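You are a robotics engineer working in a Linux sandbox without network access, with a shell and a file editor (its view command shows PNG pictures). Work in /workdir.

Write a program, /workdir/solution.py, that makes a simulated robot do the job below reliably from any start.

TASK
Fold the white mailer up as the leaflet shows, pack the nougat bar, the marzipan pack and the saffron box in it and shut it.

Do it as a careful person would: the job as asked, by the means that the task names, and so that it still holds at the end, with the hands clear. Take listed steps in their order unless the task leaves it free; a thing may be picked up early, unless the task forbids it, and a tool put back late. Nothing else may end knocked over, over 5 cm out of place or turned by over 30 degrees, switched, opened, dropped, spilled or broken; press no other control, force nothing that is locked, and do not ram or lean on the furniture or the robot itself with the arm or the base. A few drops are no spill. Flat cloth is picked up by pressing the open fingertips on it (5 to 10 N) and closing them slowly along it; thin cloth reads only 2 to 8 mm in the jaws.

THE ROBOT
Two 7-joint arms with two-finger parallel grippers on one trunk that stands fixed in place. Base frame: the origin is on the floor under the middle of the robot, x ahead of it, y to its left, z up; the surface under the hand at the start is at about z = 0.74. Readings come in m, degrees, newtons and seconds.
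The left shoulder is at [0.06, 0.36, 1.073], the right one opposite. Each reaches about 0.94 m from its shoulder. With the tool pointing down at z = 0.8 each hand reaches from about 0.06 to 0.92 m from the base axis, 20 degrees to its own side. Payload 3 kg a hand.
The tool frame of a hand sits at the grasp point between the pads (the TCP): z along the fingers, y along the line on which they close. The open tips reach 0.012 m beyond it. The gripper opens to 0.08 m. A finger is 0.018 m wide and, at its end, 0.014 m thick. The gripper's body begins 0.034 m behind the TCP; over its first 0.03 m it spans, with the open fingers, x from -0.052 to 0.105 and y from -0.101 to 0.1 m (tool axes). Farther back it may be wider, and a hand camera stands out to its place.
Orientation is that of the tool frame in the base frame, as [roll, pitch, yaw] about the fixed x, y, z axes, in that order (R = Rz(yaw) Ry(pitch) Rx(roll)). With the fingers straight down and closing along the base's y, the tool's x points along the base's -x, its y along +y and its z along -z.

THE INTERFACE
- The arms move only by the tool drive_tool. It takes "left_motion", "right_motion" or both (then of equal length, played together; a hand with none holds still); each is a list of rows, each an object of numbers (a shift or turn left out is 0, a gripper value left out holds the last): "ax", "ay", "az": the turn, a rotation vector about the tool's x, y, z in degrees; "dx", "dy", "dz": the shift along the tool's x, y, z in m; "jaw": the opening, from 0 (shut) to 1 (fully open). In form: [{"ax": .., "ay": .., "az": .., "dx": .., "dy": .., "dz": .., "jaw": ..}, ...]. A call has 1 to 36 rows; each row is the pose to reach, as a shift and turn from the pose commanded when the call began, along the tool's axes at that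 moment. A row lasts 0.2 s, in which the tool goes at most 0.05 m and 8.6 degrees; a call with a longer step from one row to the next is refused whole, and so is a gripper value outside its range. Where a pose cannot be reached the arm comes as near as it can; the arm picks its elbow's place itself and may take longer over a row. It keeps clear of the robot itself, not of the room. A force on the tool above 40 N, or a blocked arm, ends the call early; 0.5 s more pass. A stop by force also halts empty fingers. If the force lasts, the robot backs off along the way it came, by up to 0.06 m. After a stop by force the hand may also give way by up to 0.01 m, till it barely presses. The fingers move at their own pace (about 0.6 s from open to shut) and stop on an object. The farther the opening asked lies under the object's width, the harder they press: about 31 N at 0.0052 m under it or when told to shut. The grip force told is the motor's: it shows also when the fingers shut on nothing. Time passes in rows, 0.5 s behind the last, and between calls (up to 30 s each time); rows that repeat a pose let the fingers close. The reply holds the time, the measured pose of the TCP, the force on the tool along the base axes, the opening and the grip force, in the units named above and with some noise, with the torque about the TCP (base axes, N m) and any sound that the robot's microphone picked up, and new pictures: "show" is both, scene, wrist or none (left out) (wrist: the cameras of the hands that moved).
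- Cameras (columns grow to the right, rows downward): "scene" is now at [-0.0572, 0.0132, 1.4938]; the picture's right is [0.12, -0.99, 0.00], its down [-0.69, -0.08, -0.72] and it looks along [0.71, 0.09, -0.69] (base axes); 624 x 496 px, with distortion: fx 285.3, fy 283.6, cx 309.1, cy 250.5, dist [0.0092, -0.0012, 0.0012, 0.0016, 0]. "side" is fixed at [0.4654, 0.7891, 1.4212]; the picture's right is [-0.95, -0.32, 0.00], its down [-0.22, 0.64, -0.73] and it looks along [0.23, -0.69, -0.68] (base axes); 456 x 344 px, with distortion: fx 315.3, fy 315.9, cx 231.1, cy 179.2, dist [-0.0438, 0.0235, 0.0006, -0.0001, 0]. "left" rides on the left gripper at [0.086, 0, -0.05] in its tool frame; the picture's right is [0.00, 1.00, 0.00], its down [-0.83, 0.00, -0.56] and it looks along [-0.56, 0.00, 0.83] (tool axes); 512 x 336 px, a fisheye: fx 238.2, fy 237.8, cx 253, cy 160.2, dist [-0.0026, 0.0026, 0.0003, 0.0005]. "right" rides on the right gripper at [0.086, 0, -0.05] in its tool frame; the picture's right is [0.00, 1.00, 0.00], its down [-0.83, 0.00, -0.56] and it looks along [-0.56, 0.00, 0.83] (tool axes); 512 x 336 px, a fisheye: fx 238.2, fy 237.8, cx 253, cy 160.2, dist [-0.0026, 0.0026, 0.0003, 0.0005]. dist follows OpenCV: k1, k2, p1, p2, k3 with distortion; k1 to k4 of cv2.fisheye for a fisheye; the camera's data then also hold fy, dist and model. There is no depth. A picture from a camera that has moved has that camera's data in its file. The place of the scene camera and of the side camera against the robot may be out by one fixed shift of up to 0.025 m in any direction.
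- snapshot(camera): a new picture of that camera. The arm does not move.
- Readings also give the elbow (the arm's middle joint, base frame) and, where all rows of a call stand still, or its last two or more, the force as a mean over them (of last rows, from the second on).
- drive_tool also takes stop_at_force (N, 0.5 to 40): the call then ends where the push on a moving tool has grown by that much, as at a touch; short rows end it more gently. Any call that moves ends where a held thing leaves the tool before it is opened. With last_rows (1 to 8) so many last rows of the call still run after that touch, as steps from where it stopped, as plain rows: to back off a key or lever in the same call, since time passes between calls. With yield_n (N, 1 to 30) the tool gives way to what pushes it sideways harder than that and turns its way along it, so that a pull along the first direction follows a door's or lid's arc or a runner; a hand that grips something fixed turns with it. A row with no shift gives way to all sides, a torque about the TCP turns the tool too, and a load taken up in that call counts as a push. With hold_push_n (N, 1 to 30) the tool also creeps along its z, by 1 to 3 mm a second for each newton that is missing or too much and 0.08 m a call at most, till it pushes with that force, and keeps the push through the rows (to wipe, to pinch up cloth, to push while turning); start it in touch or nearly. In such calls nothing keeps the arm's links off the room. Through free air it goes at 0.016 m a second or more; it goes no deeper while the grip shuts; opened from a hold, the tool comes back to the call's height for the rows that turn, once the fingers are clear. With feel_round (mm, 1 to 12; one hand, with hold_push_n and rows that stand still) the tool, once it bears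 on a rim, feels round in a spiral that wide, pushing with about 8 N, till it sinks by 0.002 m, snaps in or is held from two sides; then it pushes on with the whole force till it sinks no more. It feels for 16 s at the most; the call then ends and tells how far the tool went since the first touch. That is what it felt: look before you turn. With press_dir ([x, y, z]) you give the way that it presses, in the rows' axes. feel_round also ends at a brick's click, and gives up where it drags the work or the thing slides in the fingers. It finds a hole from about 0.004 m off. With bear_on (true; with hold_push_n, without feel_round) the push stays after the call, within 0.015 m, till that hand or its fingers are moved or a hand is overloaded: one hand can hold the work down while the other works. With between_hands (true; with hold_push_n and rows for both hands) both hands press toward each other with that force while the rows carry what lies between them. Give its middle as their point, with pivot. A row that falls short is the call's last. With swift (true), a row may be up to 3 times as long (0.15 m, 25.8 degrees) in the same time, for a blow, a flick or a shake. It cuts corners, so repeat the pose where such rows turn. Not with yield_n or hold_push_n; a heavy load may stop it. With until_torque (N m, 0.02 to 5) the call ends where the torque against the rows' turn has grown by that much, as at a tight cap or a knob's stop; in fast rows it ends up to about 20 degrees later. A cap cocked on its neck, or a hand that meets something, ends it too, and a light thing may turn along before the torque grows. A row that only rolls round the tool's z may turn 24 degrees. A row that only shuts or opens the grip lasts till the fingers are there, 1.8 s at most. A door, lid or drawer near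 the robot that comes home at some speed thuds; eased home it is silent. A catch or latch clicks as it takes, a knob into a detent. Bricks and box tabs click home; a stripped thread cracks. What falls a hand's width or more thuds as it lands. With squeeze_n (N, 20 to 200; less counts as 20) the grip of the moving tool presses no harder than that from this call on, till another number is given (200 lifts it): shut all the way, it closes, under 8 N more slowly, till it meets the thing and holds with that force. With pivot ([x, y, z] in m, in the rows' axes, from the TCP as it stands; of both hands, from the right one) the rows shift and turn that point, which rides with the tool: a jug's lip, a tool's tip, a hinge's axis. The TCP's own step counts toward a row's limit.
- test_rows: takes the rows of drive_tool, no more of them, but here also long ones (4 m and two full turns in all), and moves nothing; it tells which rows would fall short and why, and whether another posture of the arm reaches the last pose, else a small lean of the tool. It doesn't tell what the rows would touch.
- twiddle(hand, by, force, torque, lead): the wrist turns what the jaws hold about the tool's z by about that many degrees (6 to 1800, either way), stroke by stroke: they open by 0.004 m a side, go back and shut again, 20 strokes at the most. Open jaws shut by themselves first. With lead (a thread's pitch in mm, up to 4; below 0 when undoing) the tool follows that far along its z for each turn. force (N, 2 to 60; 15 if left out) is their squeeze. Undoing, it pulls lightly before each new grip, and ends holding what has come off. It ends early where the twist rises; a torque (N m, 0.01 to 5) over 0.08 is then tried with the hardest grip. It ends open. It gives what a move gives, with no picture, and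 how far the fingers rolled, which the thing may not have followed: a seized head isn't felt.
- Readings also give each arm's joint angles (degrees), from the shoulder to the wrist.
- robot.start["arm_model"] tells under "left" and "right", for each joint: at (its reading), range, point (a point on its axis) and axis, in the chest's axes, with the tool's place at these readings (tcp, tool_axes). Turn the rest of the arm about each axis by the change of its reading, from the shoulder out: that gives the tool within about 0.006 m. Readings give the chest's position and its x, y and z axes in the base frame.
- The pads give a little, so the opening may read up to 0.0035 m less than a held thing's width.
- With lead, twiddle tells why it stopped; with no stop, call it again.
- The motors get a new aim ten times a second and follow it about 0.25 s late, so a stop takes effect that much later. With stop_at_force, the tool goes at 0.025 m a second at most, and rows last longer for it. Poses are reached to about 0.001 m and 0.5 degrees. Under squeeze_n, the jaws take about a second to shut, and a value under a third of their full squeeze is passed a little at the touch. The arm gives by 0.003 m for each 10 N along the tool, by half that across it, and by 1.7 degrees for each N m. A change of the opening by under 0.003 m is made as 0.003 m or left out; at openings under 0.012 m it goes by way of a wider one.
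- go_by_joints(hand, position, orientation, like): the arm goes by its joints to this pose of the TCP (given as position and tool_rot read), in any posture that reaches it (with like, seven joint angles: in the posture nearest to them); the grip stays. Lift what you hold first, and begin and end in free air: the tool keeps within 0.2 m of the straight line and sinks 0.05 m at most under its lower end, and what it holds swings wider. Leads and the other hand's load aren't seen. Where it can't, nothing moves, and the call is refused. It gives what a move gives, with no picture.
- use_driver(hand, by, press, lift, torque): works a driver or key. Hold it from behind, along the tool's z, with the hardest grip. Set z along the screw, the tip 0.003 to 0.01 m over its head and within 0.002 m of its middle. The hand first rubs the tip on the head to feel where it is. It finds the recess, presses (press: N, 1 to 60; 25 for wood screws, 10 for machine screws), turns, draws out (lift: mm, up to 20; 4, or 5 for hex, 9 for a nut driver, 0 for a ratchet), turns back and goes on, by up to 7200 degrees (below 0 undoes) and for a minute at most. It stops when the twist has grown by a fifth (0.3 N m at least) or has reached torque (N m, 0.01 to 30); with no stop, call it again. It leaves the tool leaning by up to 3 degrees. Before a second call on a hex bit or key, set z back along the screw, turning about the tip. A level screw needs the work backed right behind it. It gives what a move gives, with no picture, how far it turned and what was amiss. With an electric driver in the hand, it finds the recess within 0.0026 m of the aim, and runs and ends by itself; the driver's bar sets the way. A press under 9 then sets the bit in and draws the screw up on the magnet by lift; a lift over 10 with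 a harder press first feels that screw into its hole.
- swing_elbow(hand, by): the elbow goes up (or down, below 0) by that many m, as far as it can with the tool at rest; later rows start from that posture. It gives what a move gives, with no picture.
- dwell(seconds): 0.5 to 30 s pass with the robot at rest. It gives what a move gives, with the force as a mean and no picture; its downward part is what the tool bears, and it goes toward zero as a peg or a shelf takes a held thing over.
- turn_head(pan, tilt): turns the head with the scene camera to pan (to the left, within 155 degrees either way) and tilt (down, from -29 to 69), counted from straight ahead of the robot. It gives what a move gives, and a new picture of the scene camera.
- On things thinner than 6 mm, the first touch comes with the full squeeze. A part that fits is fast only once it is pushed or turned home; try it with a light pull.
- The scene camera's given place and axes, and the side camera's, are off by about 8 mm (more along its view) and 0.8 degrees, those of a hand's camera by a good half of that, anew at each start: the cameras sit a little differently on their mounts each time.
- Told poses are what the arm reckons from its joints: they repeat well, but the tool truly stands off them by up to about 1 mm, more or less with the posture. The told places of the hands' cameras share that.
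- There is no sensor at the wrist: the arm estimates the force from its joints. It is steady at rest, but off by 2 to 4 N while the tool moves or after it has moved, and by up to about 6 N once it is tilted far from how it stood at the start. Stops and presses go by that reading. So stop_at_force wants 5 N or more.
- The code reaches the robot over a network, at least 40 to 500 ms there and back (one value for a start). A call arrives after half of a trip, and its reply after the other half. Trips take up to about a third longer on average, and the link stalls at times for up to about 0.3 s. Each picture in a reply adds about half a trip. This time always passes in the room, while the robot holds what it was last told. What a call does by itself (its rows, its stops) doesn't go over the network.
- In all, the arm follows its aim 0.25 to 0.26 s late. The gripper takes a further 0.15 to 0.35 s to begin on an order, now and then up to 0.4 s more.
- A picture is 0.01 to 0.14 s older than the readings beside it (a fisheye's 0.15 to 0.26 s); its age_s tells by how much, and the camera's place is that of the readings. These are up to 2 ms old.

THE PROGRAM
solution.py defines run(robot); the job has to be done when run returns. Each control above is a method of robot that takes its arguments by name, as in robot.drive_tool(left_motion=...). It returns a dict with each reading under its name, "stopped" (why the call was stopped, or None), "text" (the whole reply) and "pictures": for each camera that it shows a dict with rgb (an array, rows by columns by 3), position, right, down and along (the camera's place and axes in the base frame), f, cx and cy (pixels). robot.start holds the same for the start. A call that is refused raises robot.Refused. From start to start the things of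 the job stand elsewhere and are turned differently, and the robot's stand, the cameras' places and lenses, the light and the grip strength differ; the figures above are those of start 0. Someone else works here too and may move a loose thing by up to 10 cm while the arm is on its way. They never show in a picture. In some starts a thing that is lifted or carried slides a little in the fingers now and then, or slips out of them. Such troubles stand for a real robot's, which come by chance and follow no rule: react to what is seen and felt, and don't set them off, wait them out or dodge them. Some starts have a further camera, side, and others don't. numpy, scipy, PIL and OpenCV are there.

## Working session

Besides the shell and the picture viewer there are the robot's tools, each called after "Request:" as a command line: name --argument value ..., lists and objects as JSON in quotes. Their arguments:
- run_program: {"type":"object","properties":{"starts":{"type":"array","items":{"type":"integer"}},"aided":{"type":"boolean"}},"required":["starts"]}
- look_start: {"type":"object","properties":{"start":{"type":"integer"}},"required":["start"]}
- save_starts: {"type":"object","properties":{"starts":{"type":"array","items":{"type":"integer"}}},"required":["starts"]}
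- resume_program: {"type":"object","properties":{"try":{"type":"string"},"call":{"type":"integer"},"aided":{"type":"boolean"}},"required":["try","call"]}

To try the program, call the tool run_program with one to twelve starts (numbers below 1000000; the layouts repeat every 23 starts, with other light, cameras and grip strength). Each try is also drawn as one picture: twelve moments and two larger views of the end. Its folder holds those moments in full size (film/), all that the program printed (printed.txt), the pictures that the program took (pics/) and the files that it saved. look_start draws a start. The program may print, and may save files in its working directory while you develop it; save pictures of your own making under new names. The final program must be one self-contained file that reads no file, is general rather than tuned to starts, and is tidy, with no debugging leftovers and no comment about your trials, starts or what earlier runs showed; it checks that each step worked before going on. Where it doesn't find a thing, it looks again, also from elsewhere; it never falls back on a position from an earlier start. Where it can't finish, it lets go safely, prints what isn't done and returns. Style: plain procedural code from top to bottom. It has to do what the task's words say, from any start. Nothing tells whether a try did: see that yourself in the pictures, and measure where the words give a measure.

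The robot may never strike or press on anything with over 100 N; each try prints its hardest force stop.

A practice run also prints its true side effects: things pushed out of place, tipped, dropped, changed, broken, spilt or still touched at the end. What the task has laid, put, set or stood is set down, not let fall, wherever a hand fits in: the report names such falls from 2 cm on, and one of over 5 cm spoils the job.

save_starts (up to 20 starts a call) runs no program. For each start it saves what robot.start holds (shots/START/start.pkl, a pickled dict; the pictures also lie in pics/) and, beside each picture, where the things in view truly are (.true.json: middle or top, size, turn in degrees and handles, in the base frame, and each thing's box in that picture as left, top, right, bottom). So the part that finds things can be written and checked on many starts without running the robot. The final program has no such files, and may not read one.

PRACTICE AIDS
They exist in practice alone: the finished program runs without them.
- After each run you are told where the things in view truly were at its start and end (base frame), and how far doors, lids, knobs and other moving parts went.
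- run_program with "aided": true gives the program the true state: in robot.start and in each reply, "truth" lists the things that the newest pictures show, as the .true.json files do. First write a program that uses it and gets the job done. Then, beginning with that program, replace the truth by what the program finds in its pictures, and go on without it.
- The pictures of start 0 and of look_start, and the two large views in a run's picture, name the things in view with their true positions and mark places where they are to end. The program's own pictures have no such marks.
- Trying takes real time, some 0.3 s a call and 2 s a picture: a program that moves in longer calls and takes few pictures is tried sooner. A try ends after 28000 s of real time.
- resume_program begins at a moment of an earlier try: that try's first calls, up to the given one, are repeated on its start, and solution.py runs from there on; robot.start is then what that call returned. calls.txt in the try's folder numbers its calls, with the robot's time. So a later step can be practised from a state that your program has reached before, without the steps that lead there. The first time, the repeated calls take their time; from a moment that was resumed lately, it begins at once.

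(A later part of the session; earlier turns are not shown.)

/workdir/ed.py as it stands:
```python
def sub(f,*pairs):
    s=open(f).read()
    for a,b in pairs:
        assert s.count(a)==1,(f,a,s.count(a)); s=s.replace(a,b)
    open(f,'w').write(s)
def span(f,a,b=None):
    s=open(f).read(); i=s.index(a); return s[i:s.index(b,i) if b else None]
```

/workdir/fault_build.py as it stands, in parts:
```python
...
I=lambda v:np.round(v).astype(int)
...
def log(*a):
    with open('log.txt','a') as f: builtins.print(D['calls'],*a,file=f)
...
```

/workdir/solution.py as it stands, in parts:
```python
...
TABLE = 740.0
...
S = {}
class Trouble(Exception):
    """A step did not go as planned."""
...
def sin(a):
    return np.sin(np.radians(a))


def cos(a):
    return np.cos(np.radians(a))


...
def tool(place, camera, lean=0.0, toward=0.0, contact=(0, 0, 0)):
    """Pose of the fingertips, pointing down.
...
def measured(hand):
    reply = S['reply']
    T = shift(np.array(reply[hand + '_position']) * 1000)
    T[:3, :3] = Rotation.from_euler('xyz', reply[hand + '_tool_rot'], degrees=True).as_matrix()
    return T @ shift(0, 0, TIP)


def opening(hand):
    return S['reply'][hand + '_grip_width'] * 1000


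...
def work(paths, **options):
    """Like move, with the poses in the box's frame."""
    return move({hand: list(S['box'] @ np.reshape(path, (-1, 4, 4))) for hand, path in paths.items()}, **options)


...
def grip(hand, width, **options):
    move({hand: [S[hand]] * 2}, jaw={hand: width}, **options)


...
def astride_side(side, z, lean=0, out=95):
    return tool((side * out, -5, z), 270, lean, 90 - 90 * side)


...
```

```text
truly, parts that move: white mailer back wall turns from 90 (shut) to 0 (open) degrees: -0 at the start, -0 to 91.8 on the way, 91.1 at the end; white mailer left back ear turns from 90 (shut) to 0 (open) degrees: 0 at the start, 0 to 119.9 on the way, 89.5 at the end; white mailer lid turns from 90 (shut) to 0 (open) degrees: -0 at the start, -88.8 to 90.7 on the way, 90.7 at the end; white mailer left outer wall turns from 90 (shut) to 0 (open) degrees: -0 at the start, -0 to 90.4 on the way, 89.6 at the end; white mailer right back ear turns from 90 (shut) to 0 (open) degrees: 0 at the start, 0 to 172 on the way, 89.5 at the end; white mailer front wall turns from 90 (shut) to 0 (open) degrees: 0 at the start, 0 to 151.4 on the way, 89.2 at the end; white mailer left lid wing turns from 90 (shut) to 0 (open) degrees: 0 at the start, -0.3 to 92.5 on the way, 89.1 at the end; white mailer right outer wall turns from 90 (shut) to 0 (open) degrees: -0 at the start, -0 to 90.4 on the way, 89.6 at the end
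The mailer is folded, packed and shut.

start 162: the program ran to its end; ended at 602 s after 282 calls; force stops 0; side effects: none; picture: runs/127_start162/film.png
truly, at the start (base frame, m): white mailer middle [0.532, 0.142, 0.741], turned -85.0 degrees; nougat bar middle [0.654, -0.223, 0.754], turned -86.0 degrees; white mailer inside top [0.536, 0.142, 0.743], turned -85.0 degrees; marzipan pack middle [0.57, -0.229, 0.755], turned -86.0 degrees; saffron box middle [0.485, -0.235, 0.754], turned -86.0 degrees; white mailer back wall middle [0.622, 0.149, 0.741], turned to -0.0 degrees (shut 90.0, open 0.0); white mailer lid middle [0.71, 0.157, 0.741], turned to -0.0 degrees (shut 90.0, open 0.0); white mailer left back ear middle [0.61, 0.269, 0.741], turned to 0.0 degrees (shut 90.0, open 0.0); white mailer right back ear middle [0.63, 0.03, 0.741], turned to 0.0 degrees (shut 90.0, open 0.0); white mailer left lid wing middle [0.7, 0.268, 0.741], turned to 0.0 degrees (shut 90.0, open 0.0); white mailer left outer wall middle [0.521, 0.273, 0.741], turned to -0.0 degrees (shut 90.0, open 0.0); white mailer right lid wing middle [0.719, 0.045, 0.741], turned to 0.0 degrees (shut 90.0, open 0.0); white mailer right outer wall middle [0.543, 0.01, 0.741], turned to -0.0 degrees (shut 90.0, open 0.0); white mailer front wall middle [0.442, 0.134, 0.741], turned to 0.0 degrees (shut 90.0, open 0.0); white mailer left wall top middle [0.518, 0.31, 0.741], turned to 0.0 degrees (shut 90.0, open 0.0); white mailer tuck flap middle [0.794, 0.164, 0.741], turned to -0.0 degrees (shut 90.0, open 0.0)
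truly, at the end (base frame, m): white mailer middle [0.603, 0.067, 0.741], turned -88.0 degrees; nougat bar middle [0.608, 0.066, 0.769], turned -89.0 degrees; white mailer inside top [0.607, 0.067, 0.743], turned -88.0 degrees; marzipan pack middle [0.604, 0.1, 0.752], turned -178.0 degrees; saffron box middle [0.596, 0.027, 0.751], turned -178.0 degrees; white mailer right wall top middle [0.606, -0.029, 0.808], turned to 91.1 degrees (shut 90.0, open 0.0); white mailer lid middle [0.603, 0.067, 0.806], turned to 91.4 degrees (shut 90.0, open 0.0); white mailer right lid wing middle [0.607, -0.021, 0.781], turned to 89.1 degrees (shut 90.0, open 0.0); white mailer right inner wall middle [0.606, -0.025, 0.775], turned to 88.3 degrees (shut 90.0, open 0.0); white mailer right outer wall middle [0.606, -0.032, 0.775], turned to 89.6 degrees (shut 90.0, open 0.0); white mailer right front ear middle [0.574, -0.03, 0.774], turned to 89.5 degrees (shut 90.0, open 0.0); white mailer right back ear middle [0.637, -0.028, 0.773], turned to 89.5 degrees (shut 90.0, open 0.0); white mailer front wall middle [0.546, 0.065, 0.775], turned to 89.3 degrees (shut 90.0, open 0.0); white mailer tuck flap middle [0.549, 0.065, 0.774], turned to 88.2 degrees (shut 90.0, open 0.0); white mailer back wall middle [0.659, 0.068, 0.775], turned to 91.0 degrees (shut 90.0, open 0.0); white mailer left wall top middle [0.6, 0.162, 0.809], turned to 90.0 degrees (shut 90.0, open 0.0)
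truly, parts that move: white mailer back wall turns from 90 (shut) to 0 (open) degrees: -0 at the start, -0 to 92.1 on the way, 91 at the end; white mailer lid turns from 90 (shut) to 0 (open) degrees: -0 at the start, -88.3 to 91.4 on the way, 91.4 at the end; white mailer left back ear turns from 90 (shut) to 0 (open) degrees: 0 at the start, 0 to 119.9 on the way, 89.5 at the end; white mailer right back ear turns from 90 (shut) to 0 (open) degrees: 0 at the start, -0.7 to 172 on the way, 89.5 at the end; white mailer left lid wing turns from 90 (shut) to 0 (open) degrees: 0 at the start, -1.5 to 95.7 on the way, 89.1 at the end; white mailer left outer wall turns from 90 (shut) to 0 (open) degrees: -0 at the start, -0 to 90.4 on the way, 89.6 at the end; white mailer right lid wing turns from 90 (shut) to 0 (open) degrees: 0 at the start, 0 to 94.9 on the way, 89.1 at the end; white mailer right outer wall turns from 90 (shut) to 0 (open) degrees: -0 at the start, -0 to 90.4 on the way, 89.6 at the end
The mailer is folded, packed and shut.
```

```bash
cd /workdir; sed -n 148,176p runs/127_start157/calls.txt | cut -c1-110; grep -n -i "force" runs/127_start150/calls.txt | grep -i "limit" | cut -c1-200
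```

```text
148 354.2 s drive_tool
149 360.4 s drive_tool
150 361.8 s drive_tool
151 365.1 s drive_tool
152 367.0 s drive_tool
153 368.6 s drive_tool
154 369.9 s drive_tool
155 372.2 s drive_tool
156 373.7 s drive_tool
157 375.2 s drive_tool
158 377.6 s drive_tool
159 378.7 s drive_tool
160 380.4 s drive_tool
161 382.7 s drive_tool
162 386.7 s drive_tool
163 388.1 s drive_tool
164 389.8 s drive_tool
165 393.5 s drive_tool
166 394.9 s drive_tool
167 396.6 s drive_tool
168 400.3 s drive_tool
169 401.7 s drive_tool
170 403.4 s drive_tool
171 407.2 s drive_tool
172 408.7 s drive_tool
173 410.4 s drive_tool
174 414.0 s drive_tool
175 415.4 s drive_tool
176 417.3 s drive_tool
```

```bash
cd /workdir && python3 -c "
from PIL import Image
im=Image.open('runs/127_start157/film.png'); im.crop((0,600,1280,1000)).save('m.png')"
```

```text
(no output)
```

View /workdir/m.png

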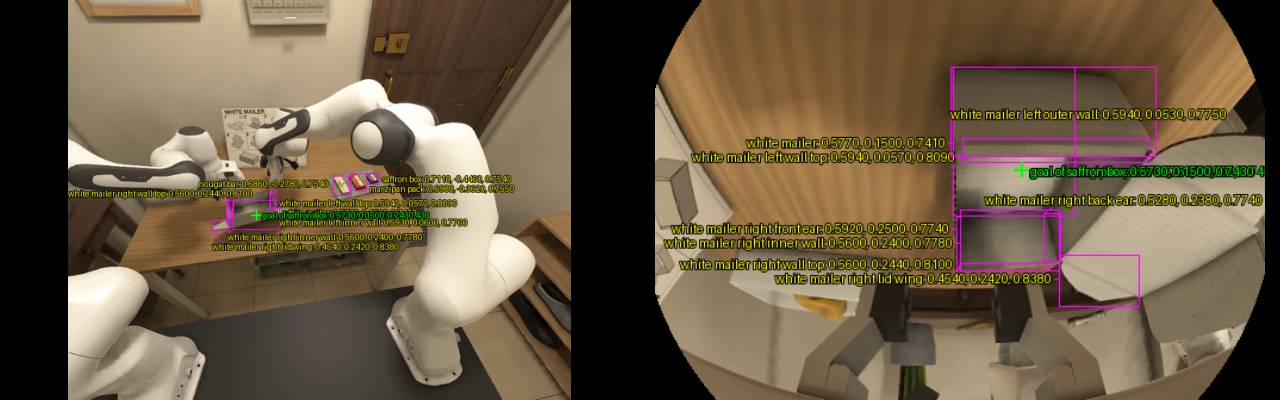

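```bash
cd /workdir && cat > ck.py <<'P'
import glob,re,sys
for f in sorted(sum([glob.glob('runs/%s*/moves.txt'%a) for a in sys.argv[1:]],[])):
    out=[]; prev=None
    for l in open(f):
        if 'roll_in/' not in l and not (prev and prev[0]): prev=None; continue
        H=re.findall(r'([lr])\[ *(-?\d+) +(-?\d+) +(-?\d+)\] F\[ *(-?\d+) +(-?\d+) +(-?\d+)\] w(\d+)',l)
        H=[h for h in H if 88<abs(int(h[1]))<102 and int(h[3])<33 and abs(int(h[2]))<20]
        if H and (int(H[0][6])>9 or 'stopped' in l or 'click' in l):
            h=H[0]; out.append('%s z%s %s w%s%s'%(h[0],h[3],'STOP' if 'stopped' in l else h[6]+'N',h[7],' CLICK |' if 'click' in l else ','))
    if out: print(f.split('/')[1].replace('_start','_'),*out)
P
python3 ck.py 11 12 | cut -c1-200; sed -n 108,128p runs/127_start157/calls.txt | tr '\n' ';' | sed 's/ s drive_tool//g'
```

```text
110_64 r z26 26N w10, r z24 27N w10 CLICK | l z26 30N w10, l z24 STOP w10 CLICK |
111_48 r z26 25N w10, r z25 24N w10 CLICK | l z30 3N w10 CLICK | l z24 24N w10,
111_51 r z25 21N w10 CLICK | l z25 28N w10 CLICK |
112_51 r z25 20N w10 CLICK | l z25 27N w10 CLICK |
112_52 r z26 22N w10, r z26 22N w9, r z26 28N w9, r z26 30N w9, r z26 29N w9, r z26 28N w9,
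112_53 r z26 24N w11, r z25 23N w10 CLICK | l z26 29N w11, l z26 STOP w10, l z24 STOP w10 CLICK |
113_52 r z26 25N w10, r z26 29N w9, r z24 32N w10 CLICK |
114_52 r z28 STOP w10, r z24 18N w10 CLICK |
115_49 r z29 STOP w9, r z25 30N w9 CLICK | l z30 STOP w9, l z28 STOP w9 CLICK |
115_54 r z26 24N w11, r z26 32N w11, r z24 32N w10 CLICK | l z26 STOP w11, l z25 STOP w9 CLICK |
115_55 r z31 STOP w9, r z25 32N w9 CLICK | l z24 STOP w10 CLICK | l z24 STOP w10,
115_57 r z26 27N w12, r z24 STOP w10 CLICK | l z29 STOP w10, l z24 28N w11 CLICK |
117_70 r z26 34N w11, r z25 STOP w10 CLICK | l z26 STOP w12, l z24 STOP w10 CLICK |
117_72 r z29 STOP w9, r z26 22N w10, r z26 31N w10, r z25 32N w9 CLICK | l z30 STOP w14, l z30 0N w9 CLICK | l z30 STOP w9,
117_74 r z27 STOP w10, r z24 STOP w10 CLICK | l z24 STOP w10 CLICK |
117_75 r z30 STOP w10, r z26 22N w10, r z26 31N w11, r z26 STOP w9 CLICK | l z26 STOP w12, l z25 STOP w10 CLICK |
117_79 r z29 STOP w20 CLICK | r z24 16N w11, l z26 29N w12, l z26 STOP w11, l z24 STOP w10 CLICK |
117_80 r z30 STOP w10 CLICK | r z24 19N w10, l z29 STOP w14, l z29 0N w11 CLICK | l z24 26N w10,
117_85 r z29 STOP w11, r z26 24N w11, r z26 STOP w10, r z26 STOP w10, r z24 STOP w10 CLICK | l z26 STOP w11, l z23 STOP w10 CLICK |
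117_86 r z30 STOP w9, r z24 29N w10 CLICK | l z26 STOP w10, l z24 STOP w10 CLICK |
124_111 r z26 29N w11, r z26 STOP w11, r z24 STOP w10 CLICK | l z26 STOP w10, l z26 STOP w11, l z24 STOP w10 CLICK |
124_92 r z26 26N w12, r z27 STOP w12, r z25 STOP w10 CLICK |
125_101 r z26 29N w11, r z26 STOP w11, r z24 STOP w10 CLICK | l z31 STOP w10, l z26 STOP w10, l z25 STOP w9 CLICK |
125_103 r z30 STOP w11, r z26 26N w10, r z24 STOP w11 CLICK | l z26 32N w12, l z26 STOP w11, l z24 STOP w10 CLICK |
125_104 r z28 STOP w9, r z26 24N w11, r z26 32N w11, r z24 STOP w10 CLICK | l z26 STOP w11, l z24 STOP w10 CLICK |
125_106 r z29 STOP w10, r z26 27N w9, r z29 0N w24 CLICK | r z24 30N w10, l z30 STOP w10, l z30 STOP w10, l z24 STOP w10 CLICK |
125_108 r z29 STOP w11, r z29 STOP w11, r z24 18N w11 CLICK | l z30 STOP w14, l z30 1N w9 CLICK | l z29 STOP w9,
125_109 r z26 28N w12, r z24 29N w10 CLICK | l z24 STOP w10 CLICK |
125_95 r z30 STOP w13, r z27 23N w11, r z27 30N w11, r z24 32N w10 CLICK | l z12 12N w10, l z11 14N w9, l z12 13N w10, l z12 12N w8,
125_98 r z29 STOP w9, r z27 26N w9, r z26 30N w11, r z24 32N w10 CLICK | l z26 27N w12, l z26 STOP w12, l z24 STOP w10 CLICK |
126_118 r z24 32N w10 CLICK | l z26 29N w12, l z26 STOP w11, l z24 STOP w10 CLICK |
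126_122 r z26 STOP w10, r z26 STOP w10, r z26 STOP w10, r z24 STOP w10 CLICK | l z26 STOP w11, l z26 STOP w10, l z26 STOP w10, l z26 STOP w13, l z24 STOP w10 CLICK |
126_127 r z29 STOP w9, r z26 26N w9 CLICK | l z29 STOP w15, l z30 1N w9 CLICK | l z25 28N w9,
126_131 r z25 31N w12, r z23 31N w10 CLICK | l z26 STOP w10, l z26 STOP w11, l z24 STOP w10 CLICK |
126_95 r z30 STOP w10, r z30 2N w11 CLICK | r z24 19N w11, l z30 STOP w10, l z29 -1N w9 CLICK | l z29 STOP w9,
108 255.5;109 257.8;110 259.9;111 261.6;112 265.9;113 267.3;114 269.1;115 273.2;116 274.6;117 275.9;118 277.4;119 277.6 s snapshot;120 277.9 s snapshot;121 286.1;122 288.2;123 290.1;124 291.3;125 291.5 s snapshot;126 294.7;127 301.0;128 302.5;
```

```bash
cd /workdir && cat > click_tail.py <<'P'
def roll_in(hand, side):
    def over(out, z, lean=15):
        return tool((side * out, -5, z), 270, lean, 90 - 90 * side, (0, side * 36, 0))
    S['clicks'] = 0
    work({hand: over(107, 118)}, jaw={hand: 58})
    work({hand: [over(95 + 50 * cos(angle), 71 + 50 * sin(angle)) for angle in range(105, 181, 15)]}, step=10)
    work({hand: [over(54, 50, 8), over(56, 29, 0)]}, step=8)
    work({hand: astride_side(side, 29, out=92)}, jaw={hand: 30}, step=2, squeeze_n=200)
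    def note(t):
        r=S['reply']; log(' ',hand[0],t,'z%.1f'%(measured(hand)[2,3]-TABLE),I(S['box'][:3,:3].T@r[hand+'_ft_force']),(r['stopped'] or '')[44:85],'CLICK'*(S['clicks']>0))
    for k,(width,depth,inward,step) in enumerate(PLAN):
        work({hand: [astride_side(side, 29)] * 3}, jaw={hand: 10.5})
        if opening(hand) > 11.8:
            work({hand: [astride_side(side, 30, 7), astride_side(side, 29)]}, twist=2)
        if opening(hand) < 11.8 and not S['clicks']:
            if width>11:
                work({hand: astride_side(side, 22)}, step=1.2); grip(hand,width)
            stop=work({hand: astride_side(side, depth)}, step=step, stop_at_force=40); note((width,depth))
            for out in inward:
                if not stop and not S['clicks']:
                    stop=work({hand: astride_side(side, depth, out=95-out)}, step=0.6, stop_at_force=30); note(('in',out))
        if S['clicks']:
            note('done')
            S['angles'].update({(name, side): 90 for name in ('front ear', 'back ear', 'outer', 'top', 'inner')})
            work({hand: astride_side(side, 28)}, jaw={hand: 25})
            work({hand: astride_side(side, 24)}, step=1.5)
            grip(hand, 0)
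            return True
        work({hand: astride_side(side, 29)}, jaw={hand: 24})
    raise Trouble('no click')
PLAN=[(10.5,14,(),1.2),(24,14,(3,6),1.2),(24,10,(3,6),1.2),(10.5,10,(),1.2),(24,2,(),3),(10.5,0,(),5)]
P
./mk "last='close_right_side'" && cat click_tail.py >> solution.py
```

```text
(no output)
```

Request:
run_program --starts '[157,122,103,85]' --aided true

```text
start 157: the program ran to its end; ended at 307 s after 141 calls; force stops 0; side effects: parcel flap is still touched; parcel left inner is still touched; picture: runs/128_start157/film.png
truly, at the start (base frame, m): white mailer middle [0.616, 0.035, 0.741], turned 9.0 degrees; nougat bar middle [0.686, -0.278, 0.754], turned 9.0 degrees; white mailer inside top [0.616, 0.039, 0.743], turned 9.0 degrees; marzipan pack middle [0.698, -0.362, 0.755], turned 9.0 degrees; saffron box middle [0.711, -0.446, 0.754], turned 9.0 degrees; white mailer back wall middle [0.603, 0.124, 0.741], turned to -0.0 degrees (shut 90.0, open 0.0); white mailer left back ear middle [0.484, 0.104, 0.741], turned to 0.0 degrees (shut 90.0, open 0.0); white mailer lid middle [0.589, 0.211, 0.741], turned to -0.0 degrees (shut 90.0, open 0.0); white mailer left lid wing middle [0.479, 0.194, 0.741], turned to 0.0 degrees (shut 90.0, open 0.0); goods tray middle [0.698, -0.362, 0.746], turned 9.0 degrees; white mailer left outer wall middle [0.486, 0.015, 0.741], turned to -0.0 degrees (shut 90.0, open 0.0); white mailer tuck flap middle [0.576, 0.295, 0.741], turned to -0.0 degrees (shut 90.0, open 0.0); white mailer right back ear middle [0.722, 0.141, 0.741], turned to 0.0 degrees (shut 90.0, open 0.0); white mailer left wall top middle [0.449, 0.009, 0.741], turned to 0.0 degrees (shut 90.0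, open 0.0); white mailer right lid wing middle [0.7, 0.228, 0.741], turned to 0.0 degrees (shut 90.0, open 0.0); white mailer left inner wall middle [0.414, 0.004, 0.741], turned to 0.0 degrees (shut 90.0, open 0.0)
truly, at the end (base frame, m): white mailer middle [0.562, 0.009, 0.745], turned -15.0 degrees; nougat bar middle [0.686, -0.278, 0.754], turned 9.0 degrees; white mailer inside top [0.563, 0.013, 0.747], turned -15.0 degrees; marzipan pack middle [0.698, -0.362, 0.755], turned 9.0 degrees; saffron box middle [0.711, -0.446, 0.754], turned 9.0 degrees; white mailer left outer wall middle [0.467, 0.034, 0.781], turned to 89.7 degrees (shut 90.0, open 0.0); white mailer left inner wall middle [0.475, 0.031, 0.783], turned to 106.8 degrees (shut 90.0, open 0.0); white mailer left back ear middle [0.479, 0.064, 0.781], turned to 89.5 degrees (shut 90.0, open 0.0); white mailer left wall top middle [0.47, 0.032, 0.815], turned to 69.6 degrees (shut 90.0, open 0.0); white mailer left front ear middle [0.462, 0.002, 0.779], turned to 89.5 degrees (shut 90.0, open 0.0); white mailer tuck flap middle [0.588, 0.091, 0.951], turned to 2.7 degrees (shut 90.0, open 0.0); white mailer lid middle [0.582, 0.074, 0.868], turned to -14.6 degrees (shut 90.0, open 0.0); white mailer left lid wing middle [0.474, 0.103, 0.87], turned to 1.0 degrees (shut 90.0, open 0.0); white mailer back wall middle [0.577, 0.063, 0.781], turned to 89.3 degrees (shut 90.0, open 0.0); white mailer front wall middle [0.547, -0.048, 0.776], turned to 88.0 degrees (shut 90.0, open 0.0); white mailer right lid wing middle [0.689, 0.045, 0.866], turned to 0.4 degrees (shut 90.0, open 0.0)
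truly, parts that move: white mailer back wall turns from 90 (shut) to 0 (open) degrees: -0 at the start, -0 to 91.9 on the way, 89.3 at the end; white mailer left back ear turns from 90 (shut) to 0 (open) degrees: 0 at the start, 0 to 120.1 on the way, 89.5 at the end; white mailer lid turns from 90 (shut) to 0 (open) degrees: -0 at the start, -49.7 to 15.3 on the way, -14.6 at the end; white mailer left lid wing turns from 90 (shut) to 0 (open) degrees: 0 at the start, -0.5 to 2.4 on the way, 1 at the end; white mailer left outer wall turns from 90 (shut) to 0 (open) degrees: -0 at the start, -0 to 90.2 on the way, 89.7 at the end; white mailer tuck flap turns from 90 (shut) to 0 (open) degrees: -0 at the start, -0 to 3.1 on the way, 2.7 at the end; white mailer right back ear turns from 90 (shut) to 0 (open) degrees: 0 at the start, -0.5 to 4.1 on the way, -0.5 at the end; white mailer left wall top turns from 90 (shut) to 0 (open) degrees: 0 at the start, 0 to 91 on the way, 69.6 at the end

start 122: the program ran to its end; ended at 300 s after 134 calls; force stops 0; side effects: parcel flap is still touched; parcel left roll is still touched; picture: runs/128_start122/film.png
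truly, at the start (base frame, m): white mailer middle [0.663, 0.187, 0.741], turned -13.0 degrees; nougat bar middle [0.764, -0.192, 0.754], turned -98.0 degrees; white mailer inside top [0.663, 0.191, 0.743], turned -13.0 degrees; marzipan pack middle [0.68, -0.18, 0.755], turned -98.0 degrees; saffron box middle [0.596, -0.168, 0.754], turned -98.0 degrees; white mailer left back ear middle [0.565, 0.3, 0.741], turned to 0.0 degrees (shut 90.0, open 0.0); white mailer back wall middle [0.682, 0.275, 0.741], turned to -0.0 degrees (shut 90.0, open 0.0); white mailer left outer wall middle [0.534, 0.216, 0.741], turned to -0.0 degrees (shut 90.0, open 0.0); goods tray middle [0.68, -0.18, 0.746], turned -98.0 degrees; white mailer left wall top middle [0.498, 0.224, 0.741], turned to 0.0 degrees (shut 90.0, open 0.0); white mailer left lid wing middle [0.592, 0.385, 0.741], turned to 0.0 degrees (shut 90.0, open 0.0); white mailer lid middle [0.701, 0.361, 0.741], turned to -0.0 degrees (shut 90.0, open 0.0); white mailer left inner wall middle [0.462, 0.232, 0.741], turned to 0.0 degrees (shut 90.0, open 0.0); white mailer left front ear middle [0.526, 0.127, 0.741], turned to -0.0 degrees (shut 90.0, open 0.0); white mailer front wall middle [0.643, 0.099, 0.741], turned to 0.0 degrees (shut 90.0, open 0.0); white mailer right back ear middle [0.799, 0.247, 0.741], turned to 0.0 degrees (shut 90.0, open 0.0)
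truly, at the end (base frame, m): white mailer middle [0.563, 0.025, 0.745], turned -15.0 degrees; nougat bar middle [0.764, -0.192, 0.754], turned -98.0 degrees; white mailer inside top [0.565, 0.028, 0.747], turned -15.0 degrees; marzipan pack middle [0.68, -0.18, 0.755], turned -98.0 degrees; saffron box middle [0.596, -0.168, 0.754], turned -98.0 degrees; white mailer left inner wall middle [0.478, 0.047, 0.784], turned to 104.8 degrees (shut 90.0, open 0.0); white mailer left outer wall middle [0.469, 0.049, 0.781], turned to 89.6 degrees (shut 90.0, open 0.0); white mailer left back ear middle [0.48, 0.079, 0.78], turned to 89.5 degrees (shut 90.0, open 0.0); white mailer left wall top middle [0.472, 0.047, 0.815], turned to 70.4 degrees (shut 90.0, open 0.0); white mailer left front ear middle [0.463, 0.017, 0.78], turned to 89.5 degrees (shut 90.0, open 0.0); white mailer tuck flap middle [0.59, 0.105, 0.95], turned to 3.2 degrees (shut 90.0, open 0.0); white mailer lid middle [0.584, 0.088, 0.868], turned to -15.5 degrees (shut 90.0, open 0.0); white mailer back wall middle [0.579, 0.078, 0.781], turned to 90.2 degrees (shut 90.0, open 0.0); white mailer left lid wing middle [0.476, 0.118, 0.87], turned to 0.6 degrees (shut 90.0, open 0.0); white mailer front wall middle [0.548, -0.033, 0.777], turned to 86.7 degrees (shut 90.0, open 0.0); white mailer right lid wing middle [0.691, 0.059, 0.865], turned to 0.1 degrees (shut 90.0, open 0.0)
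truly, parts that move: white mailer left back ear turns from 90 (shut) to 0 (open) degrees: 0 at the start, 0 to 119.3 on the way, 89.5 at the end; white mailer back wall turns from 90 (shut) to 0 (open) degrees: -0 at the start, -0 to 91.9 on the way, 90.2 at the end; white mailer left outer wall turns from 90 (shut) to 0 (open) degrees: -0 at the start, -0 to 90.1 on the way, 89.6 at the end; white mailer left wall top turns from 90 (shut) to 0 (open) degrees: 0 at the start, 0 to 97.7 on the way, 70.4 at the end; white mailer left lid wing turns from 90 (shut) to 0 (open) degrees: 0 at the start, -0.1 to 2.7 on the way, 0.6 at the end; white mailer lid turns from 90 (shut) to 0 (open) degrees: -0 at the start, -49.4 to 14.9 on the way, -15.5 at the end; white mailer left inner wall turns from 90 (shut) to 0 (open) degrees: 0 at the start, 0 to 104.8 on the way, 104.8 at the end; white mailer left front ear turns from 90 (shut) to 0 (open) degrees: -0 at the start, -35.1 to 164.8 on the way, 89.5 at the end

start 103: the program ran to its end; ended at 295 s after 150 calls; force stops 3, the hardest at 46 N; side effects: parcel flap is still touched; picture: runs/128_start103/film.png
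truly, at the start (base frame, m): white mailer middle [0.582, -0.038, 0.741], turned 39.0 degrees; nougat bar middle [0.558, -0.394, 0.754], turned 138.0 degrees; white mailer inside top [0.58, -0.035, 0.743], turned 39.0 degrees; marzipan pack middle [0.615, -0.331, 0.755], turned 138.0 degrees; saffron box middle [0.672, -0.269, 0.754], turned 138.0 degrees; goods tray middle [0.615, -0.331, 0.746], turned 138.0 degrees; white mailer left lid wing middle [0.383, 0.031, 0.741], turned to 0.0 degrees (shut 90.0, open 0.0); white mailer lid middle [0.47, 0.101, 0.741], turned to -0.0 degrees (shut 90.0, open 0.0); white mailer left back ear middle [0.433, -0.044, 0.741], turned to 0.0 degrees (shut 90.0, open 0.0); white mailer back wall middle [0.526, 0.032, 0.741], turned to -0.0 degrees (shut 90.0, open 0.0); white mailer tuck flap middle [0.417, 0.167, 0.741], turned to -0.0 degrees (shut 90.0, open 0.0); white mailer left outer wall middle [0.479, -0.121, 0.741], turned to -0.0 degrees (shut 90.0, open 0.0); white mailer left front ear middle [0.544, -0.182, 0.741], turned to -0.0 degrees (shut 90.0, open 0.0); white mailer left wall top middle [0.451, -0.144, 0.741], turned to 0.0 degrees (shut 90.0, open 0.0); white mailer right lid wing middle [0.558, 0.171, 0.741], turned to 0.0 degrees (shut 90.0, open 0.0); white mailer left inner wall middle [0.422, -0.167, 0.741], turned to 0.0 degrees (shut 90.0, open 0.0)
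truly, at the end (base frame, m): white mailer middle [0.563, 0.007, 0.742], turned -16.0 degrees; nougat bar middle [0.558, -0.394, 0.754], turned 138.0 degrees; white mailer inside top [0.564, 0.011, 0.743], turned -16.0 degrees; marzipan pack middle [0.615, -0.331, 0.755], turned 138.0 degrees; saffron box middle [0.672, -0.269, 0.754], turned 138.0 degrees; white mailer left outer wall middle [0.469, 0.034, 0.776], turned to 89.8 degrees (shut 90.0, open 0.0); white mailer left inner wall middle [0.476, 0.032, 0.778], turned to 107.4 degrees (shut 90.0, open 0.0); white mailer left wall top middle [0.472, 0.033, 0.81], turned to 69.5 degrees (shut 90.0, open 0.0); white mailer left back ear middle [0.48, 0.063, 0.774], turned to 89.5 degrees (shut 90.0, open 0.0); white mailer left front ear middle [0.462, 0.0, 0.776], turned to 89.5 degrees (shut 90.0, open 0.0); white mailer tuck flap middle [0.588, 0.092, 0.945], turned to 3.9 degrees (shut 90.0, open 0.0); white mailer left lid wing middle [0.475, 0.105, 0.862], turned to 0.2 degrees (shut 90.0, open 0.0); white mailer lid middle [0.583, 0.074, 0.862], turned to -14.5 degrees (shut 90.0, open 0.0); white mailer back wall middle [0.579, 0.061, 0.776], turned to 90.0 degrees (shut 90.0, open 0.0); white mailer front wall middle [0.547, -0.05, 0.775], turned to 85.1 degrees (shut 90.0, open 0.0); white mailer right lid wing middle [0.69, 0.043, 0.862], turned to 0.3 degrees (shut 90.0, open 0.0)
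truly, parts that move: white mailer left lid wing turns from 90 (shut) to 0 (open) degrees: 0 at the start, -0.4 to 1.9 on the way, 0.2 at the end; white mailer lid turns from 90 (shut) to 0 (open) degrees: -0 at the start, -51.2 to 15.5 on the way, -14.5 at the end; white mailer left back ear turns from 90 (shut) to 0 (open) degrees: 0 at the start, 0 to 121.3 on the way, 89.5 at the end; white mailer back wall turns from 90 (shut) to 0 (open) degrees: -0 at the start, -0 to 92.3 on the way, 90 at the end; white mailer tuck flap turns from 90 (shut) to 0 (open) degrees: -0 at the start, -0 to 4 on the way, 3.9 at the end; white mailer left outer wall turns from 90 (shut) to 0 (open) degrees: -0 at the start, -0 to 90.4 on the way, 89.8 at the end; white mailer left front ear turns from 90 (shut) to 0 (open) degrees: -0 at the start, -34 to 161.3 on the way, 89.5 at the end; white mailer left wall top turns from 90 (shut) to 0 (open) degrees: 0 at the start, -2.3 to 94.6 on the way, 69.5 at the end

start 85: the program ran to its end; ended at 421 s after 206 calls; force stops 1, the hardest at 40 N; side effects: parcel right side is still touched; parcel right inner is still touched; picture: runs/128_start85/film.png
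truly, at the start (base frame, m): white mailer middle [0.499, 0.045, 0.741], turned -124.0 degrees; nougat bar middle [0.481, -0.235, 0.754], turned 59.0 degrees; white mailer inside top [0.502, 0.043, 0.743], turned -124.0 degrees; marzipan pack middle [0.554, -0.279, 0.755], turned 59.0 degrees; saffron box middle [0.627, -0.322, 0.754], turned 59.0 degrees; white mailer front wall middle [0.425, 0.095, 0.741], turned to 0.0 degrees (shut 90.0, open 0.0); white mailer right front ear middle [0.358, -0.005, 0.741], turned to -0.0 degrees (shut 90.0, open 0.0); white mailer right outer wall middle [0.425, -0.064, 0.741], turned to -0.0 degrees (shut 90.0, open 0.0); white mailer right wall top middle [0.404, -0.095, 0.741], turned to 0.0 degrees (shut 90.0, open 0.0); goods tray middle [0.554, -0.279, 0.746], turned 59.0 degrees; white mailer right inner wall middle [0.384, -0.125, 0.741], turned to 0.0 degrees (shut 90.0, open 0.0); white mailer back wall middle [0.574, -0.005, 0.741], turned to -0.0 degrees (shut 90.0, open 0.0); white mailer right back ear middle [0.505, -0.104, 0.741], turned to 0.0 degrees (shut 90.0, open 0.0); white mailer left front ear middle [0.493, 0.194, 0.741], turned to -0.0 degrees (shut 90.0, open 0.0); white mailer left outer wall middle [0.573, 0.155, 0.741], turned to -0.0 degrees (shut 90.0, open 0.0); white mailer left wall top middle [0.594, 0.185, 0.741], turned to 0.0 degrees (shut 90.0, open 0.0)
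truly, at the end (base frame, m): white mailer middle [0.582, 0.153, 0.742], turned 101.0 degrees; nougat bar middle [0.481, -0.235, 0.754], turned 59.0 degrees; white mailer inside top [0.579, 0.152, 0.743], turned 101.0 degrees; marzipan pack middle [0.554, -0.279, 0.755], turned 59.0 degrees; saffron box middle [0.627, -0.322, 0.754], turned 59.0 degrees; white mailer right inner wall middle [0.565, 0.243, 0.776], turned to 91.3 degrees (shut 90.0, open 0.0); white mailer right outer wall middle [0.564, 0.249, 0.775], turned to 89.8 degrees (shut 90.0, open 0.0); white mailer right front ear middle [0.596, 0.252, 0.774], turned to 89.5 degrees (shut 90.0, open 0.0); white mailer right wall top middle [0.565, 0.246, 0.809], turned to 89.1 degrees (shut 90.0, open 0.0); white mailer right back ear middle [0.534, 0.24, 0.774], turned to 89.5 degrees (shut 90.0, open 0.0); white mailer front wall middle [0.638, 0.163, 0.775], turned to 89.2 degrees (shut 90.0, open 0.0); white mailer back wall middle [0.527, 0.142, 0.775], turned to 89.4 degrees (shut 90.0, open 0.0); white mailer right lid wing middle [0.461, 0.244, 0.84], turned to 0.1 degrees (shut 90.0, open 0.0); white mailer lid middle [0.482, 0.134, 0.84], turned to -54.7 degrees (shut 90.0, open 0.0); white mailer left inner wall middle [0.6, 0.063, 0.776], turned to 90.6 degrees (shut 90.0, open 0.0); white mailer left front ear middle [0.632, 0.065, 0.774], turned to 89.5 degrees (shut 90.0, open 0.0)
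truly, parts that move: white mailer front wall turns from 90 (shut) to 0 (open) degrees: 0 at the start, 0 to 154 on the way, 89.2 at the end; white mailer right front ear turns from 90 (shut) to 0 (open) degrees: -0 at the start, -43.6 to 171.4 on the way, 89.5 at the end; white mailer right outer wall turns from 90 (shut) to 0 (open) degrees: -0 at the start, -0 to 90.4 on the way, 89.8 at the end; white mailer right wall top turns from 90 (shut) to 0 (open) degrees: 0 at the start, 0 to 98.2 on the way, 89.1 at the end; white mailer right inner wall turns from 90 (shut) to 0 (open) degrees: 0 at the start, 0 to 109.7 on the way, 91.3 at the end; white mailer back wall turns from 90 (shut) to 0 (open) degrees: -0 at the start, -0 to 90.9 on the way, 89.4 at the end; white mailer right back ear turns from 90 (shut) to 0 (open) degrees: 0 at the start, 0 to 172 on the way, 89.5 at the end; white mailer left front ear turns from 90 (shut) to 0 (open) degrees: -0 at the start, -43.6 to 162 on the way, 89.5 at the end
```

```bash
cd /workdir && for d in runs/128*; do echo $d; grep -E "^[0-9]+   [lr] |TROUBLE|BUG" $d/log.txt | sed 's/  */ /g'; done
```

```text
runs/128_start103
117 r (10.5, 14) z25.9 [-1 -5 25] 
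122 r (24, 14) z25.5 [-2 -7 25] 
123 r ('in', 3) z25.4 [-5 -8 26] 
124 r ('in', 6) z25.4 [-10 -6 26] 
131 r (24, 10) z26.0 [-2 -8 32] 
132 r ('in', 3) z25.9 [-7 -9 33] 
133 r ('in', 6) z26.0 [ 2 -1 1] the tool passed its limit at 40 N (the re 
138 r (10.5, 10) z25.8 [ -5 -12 34] 
143 r (24, 2) z25.9 [ 1 -1 2] the tool passed its limit at 46 N (the re 
146 r (10.5, 0) z26.1 [-1 0 2] the tool passed its limit at 44 N (the re 
147 TROUBLE in close_left_side no click
runs/128_start122
131 TROUBLE in close_left_side no click
runs/128_start157
138 TROUBLE in close_left_side no click
runs/128_start85
131 r (24, 14) z25.8 [-1 -3 24] 
132 r ('in', 3) z25.9 [-5 -1 24] 
133 r ('in', 6) z25.8 [-8 -2 24] 
138 r (24, 10) z23.7 [-1 -5 28] CLICK
138 r done z23.7 [-1 -5 28] CLICK
188 l (24, 14) z25.5 [ 2 3 28] 
189 l ('in', 3) z25.6 [ 7 4 29] 
190 l ('in', 6) z25.3 [12 5 30] 
196 l (24, 10) z23.4 [ 2 4 33] CLICK
196 l done z23.4 [ 2 4 33] CLICK
```

```bash
cd /workdir && python3 - <<'P'
from ed import sub,span
sub('click_tail.py',(span('click_tail.py',"    for k,(width","        if S['clicks']:\n            note"),'''    for k,(width,depth,step) in enumerate(PLAN):
        work({hand: [astride_side(side, 29)] * 3}, jaw={hand: width}); w=opening(hand)
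        if opening(hand) > 11.8:
            work({hand: [astride_side(side, 30, 7), astride_side(side, 29)]}, twist=2)
        note('sq %.1f %.1f f%.0f'%(w,opening(hand),S['reply'][hand+'_finger_force']))
        if opening(hand) < 11.8:
            work({hand: astride_side(side, 15)}, step=1.5, stop_at_force=34); note('shut')
            if not S['clicks']: grip(hand,24); note('open')
            if not S['clicks']: work({hand: astride_side(side, depth)}, step=step, stop_at_force=40); note(depth)
'''),(span('click_tail.py','PLAN=['),'PLAN=[(8,11,0.6),(8,8,0.6),(6,5,1.2),(8,0,3),(6,0,3)]\n'))
P
./mk "last='close_right_side'" && cat click_tail.py >> solution.py
```

```text
(no output)
```

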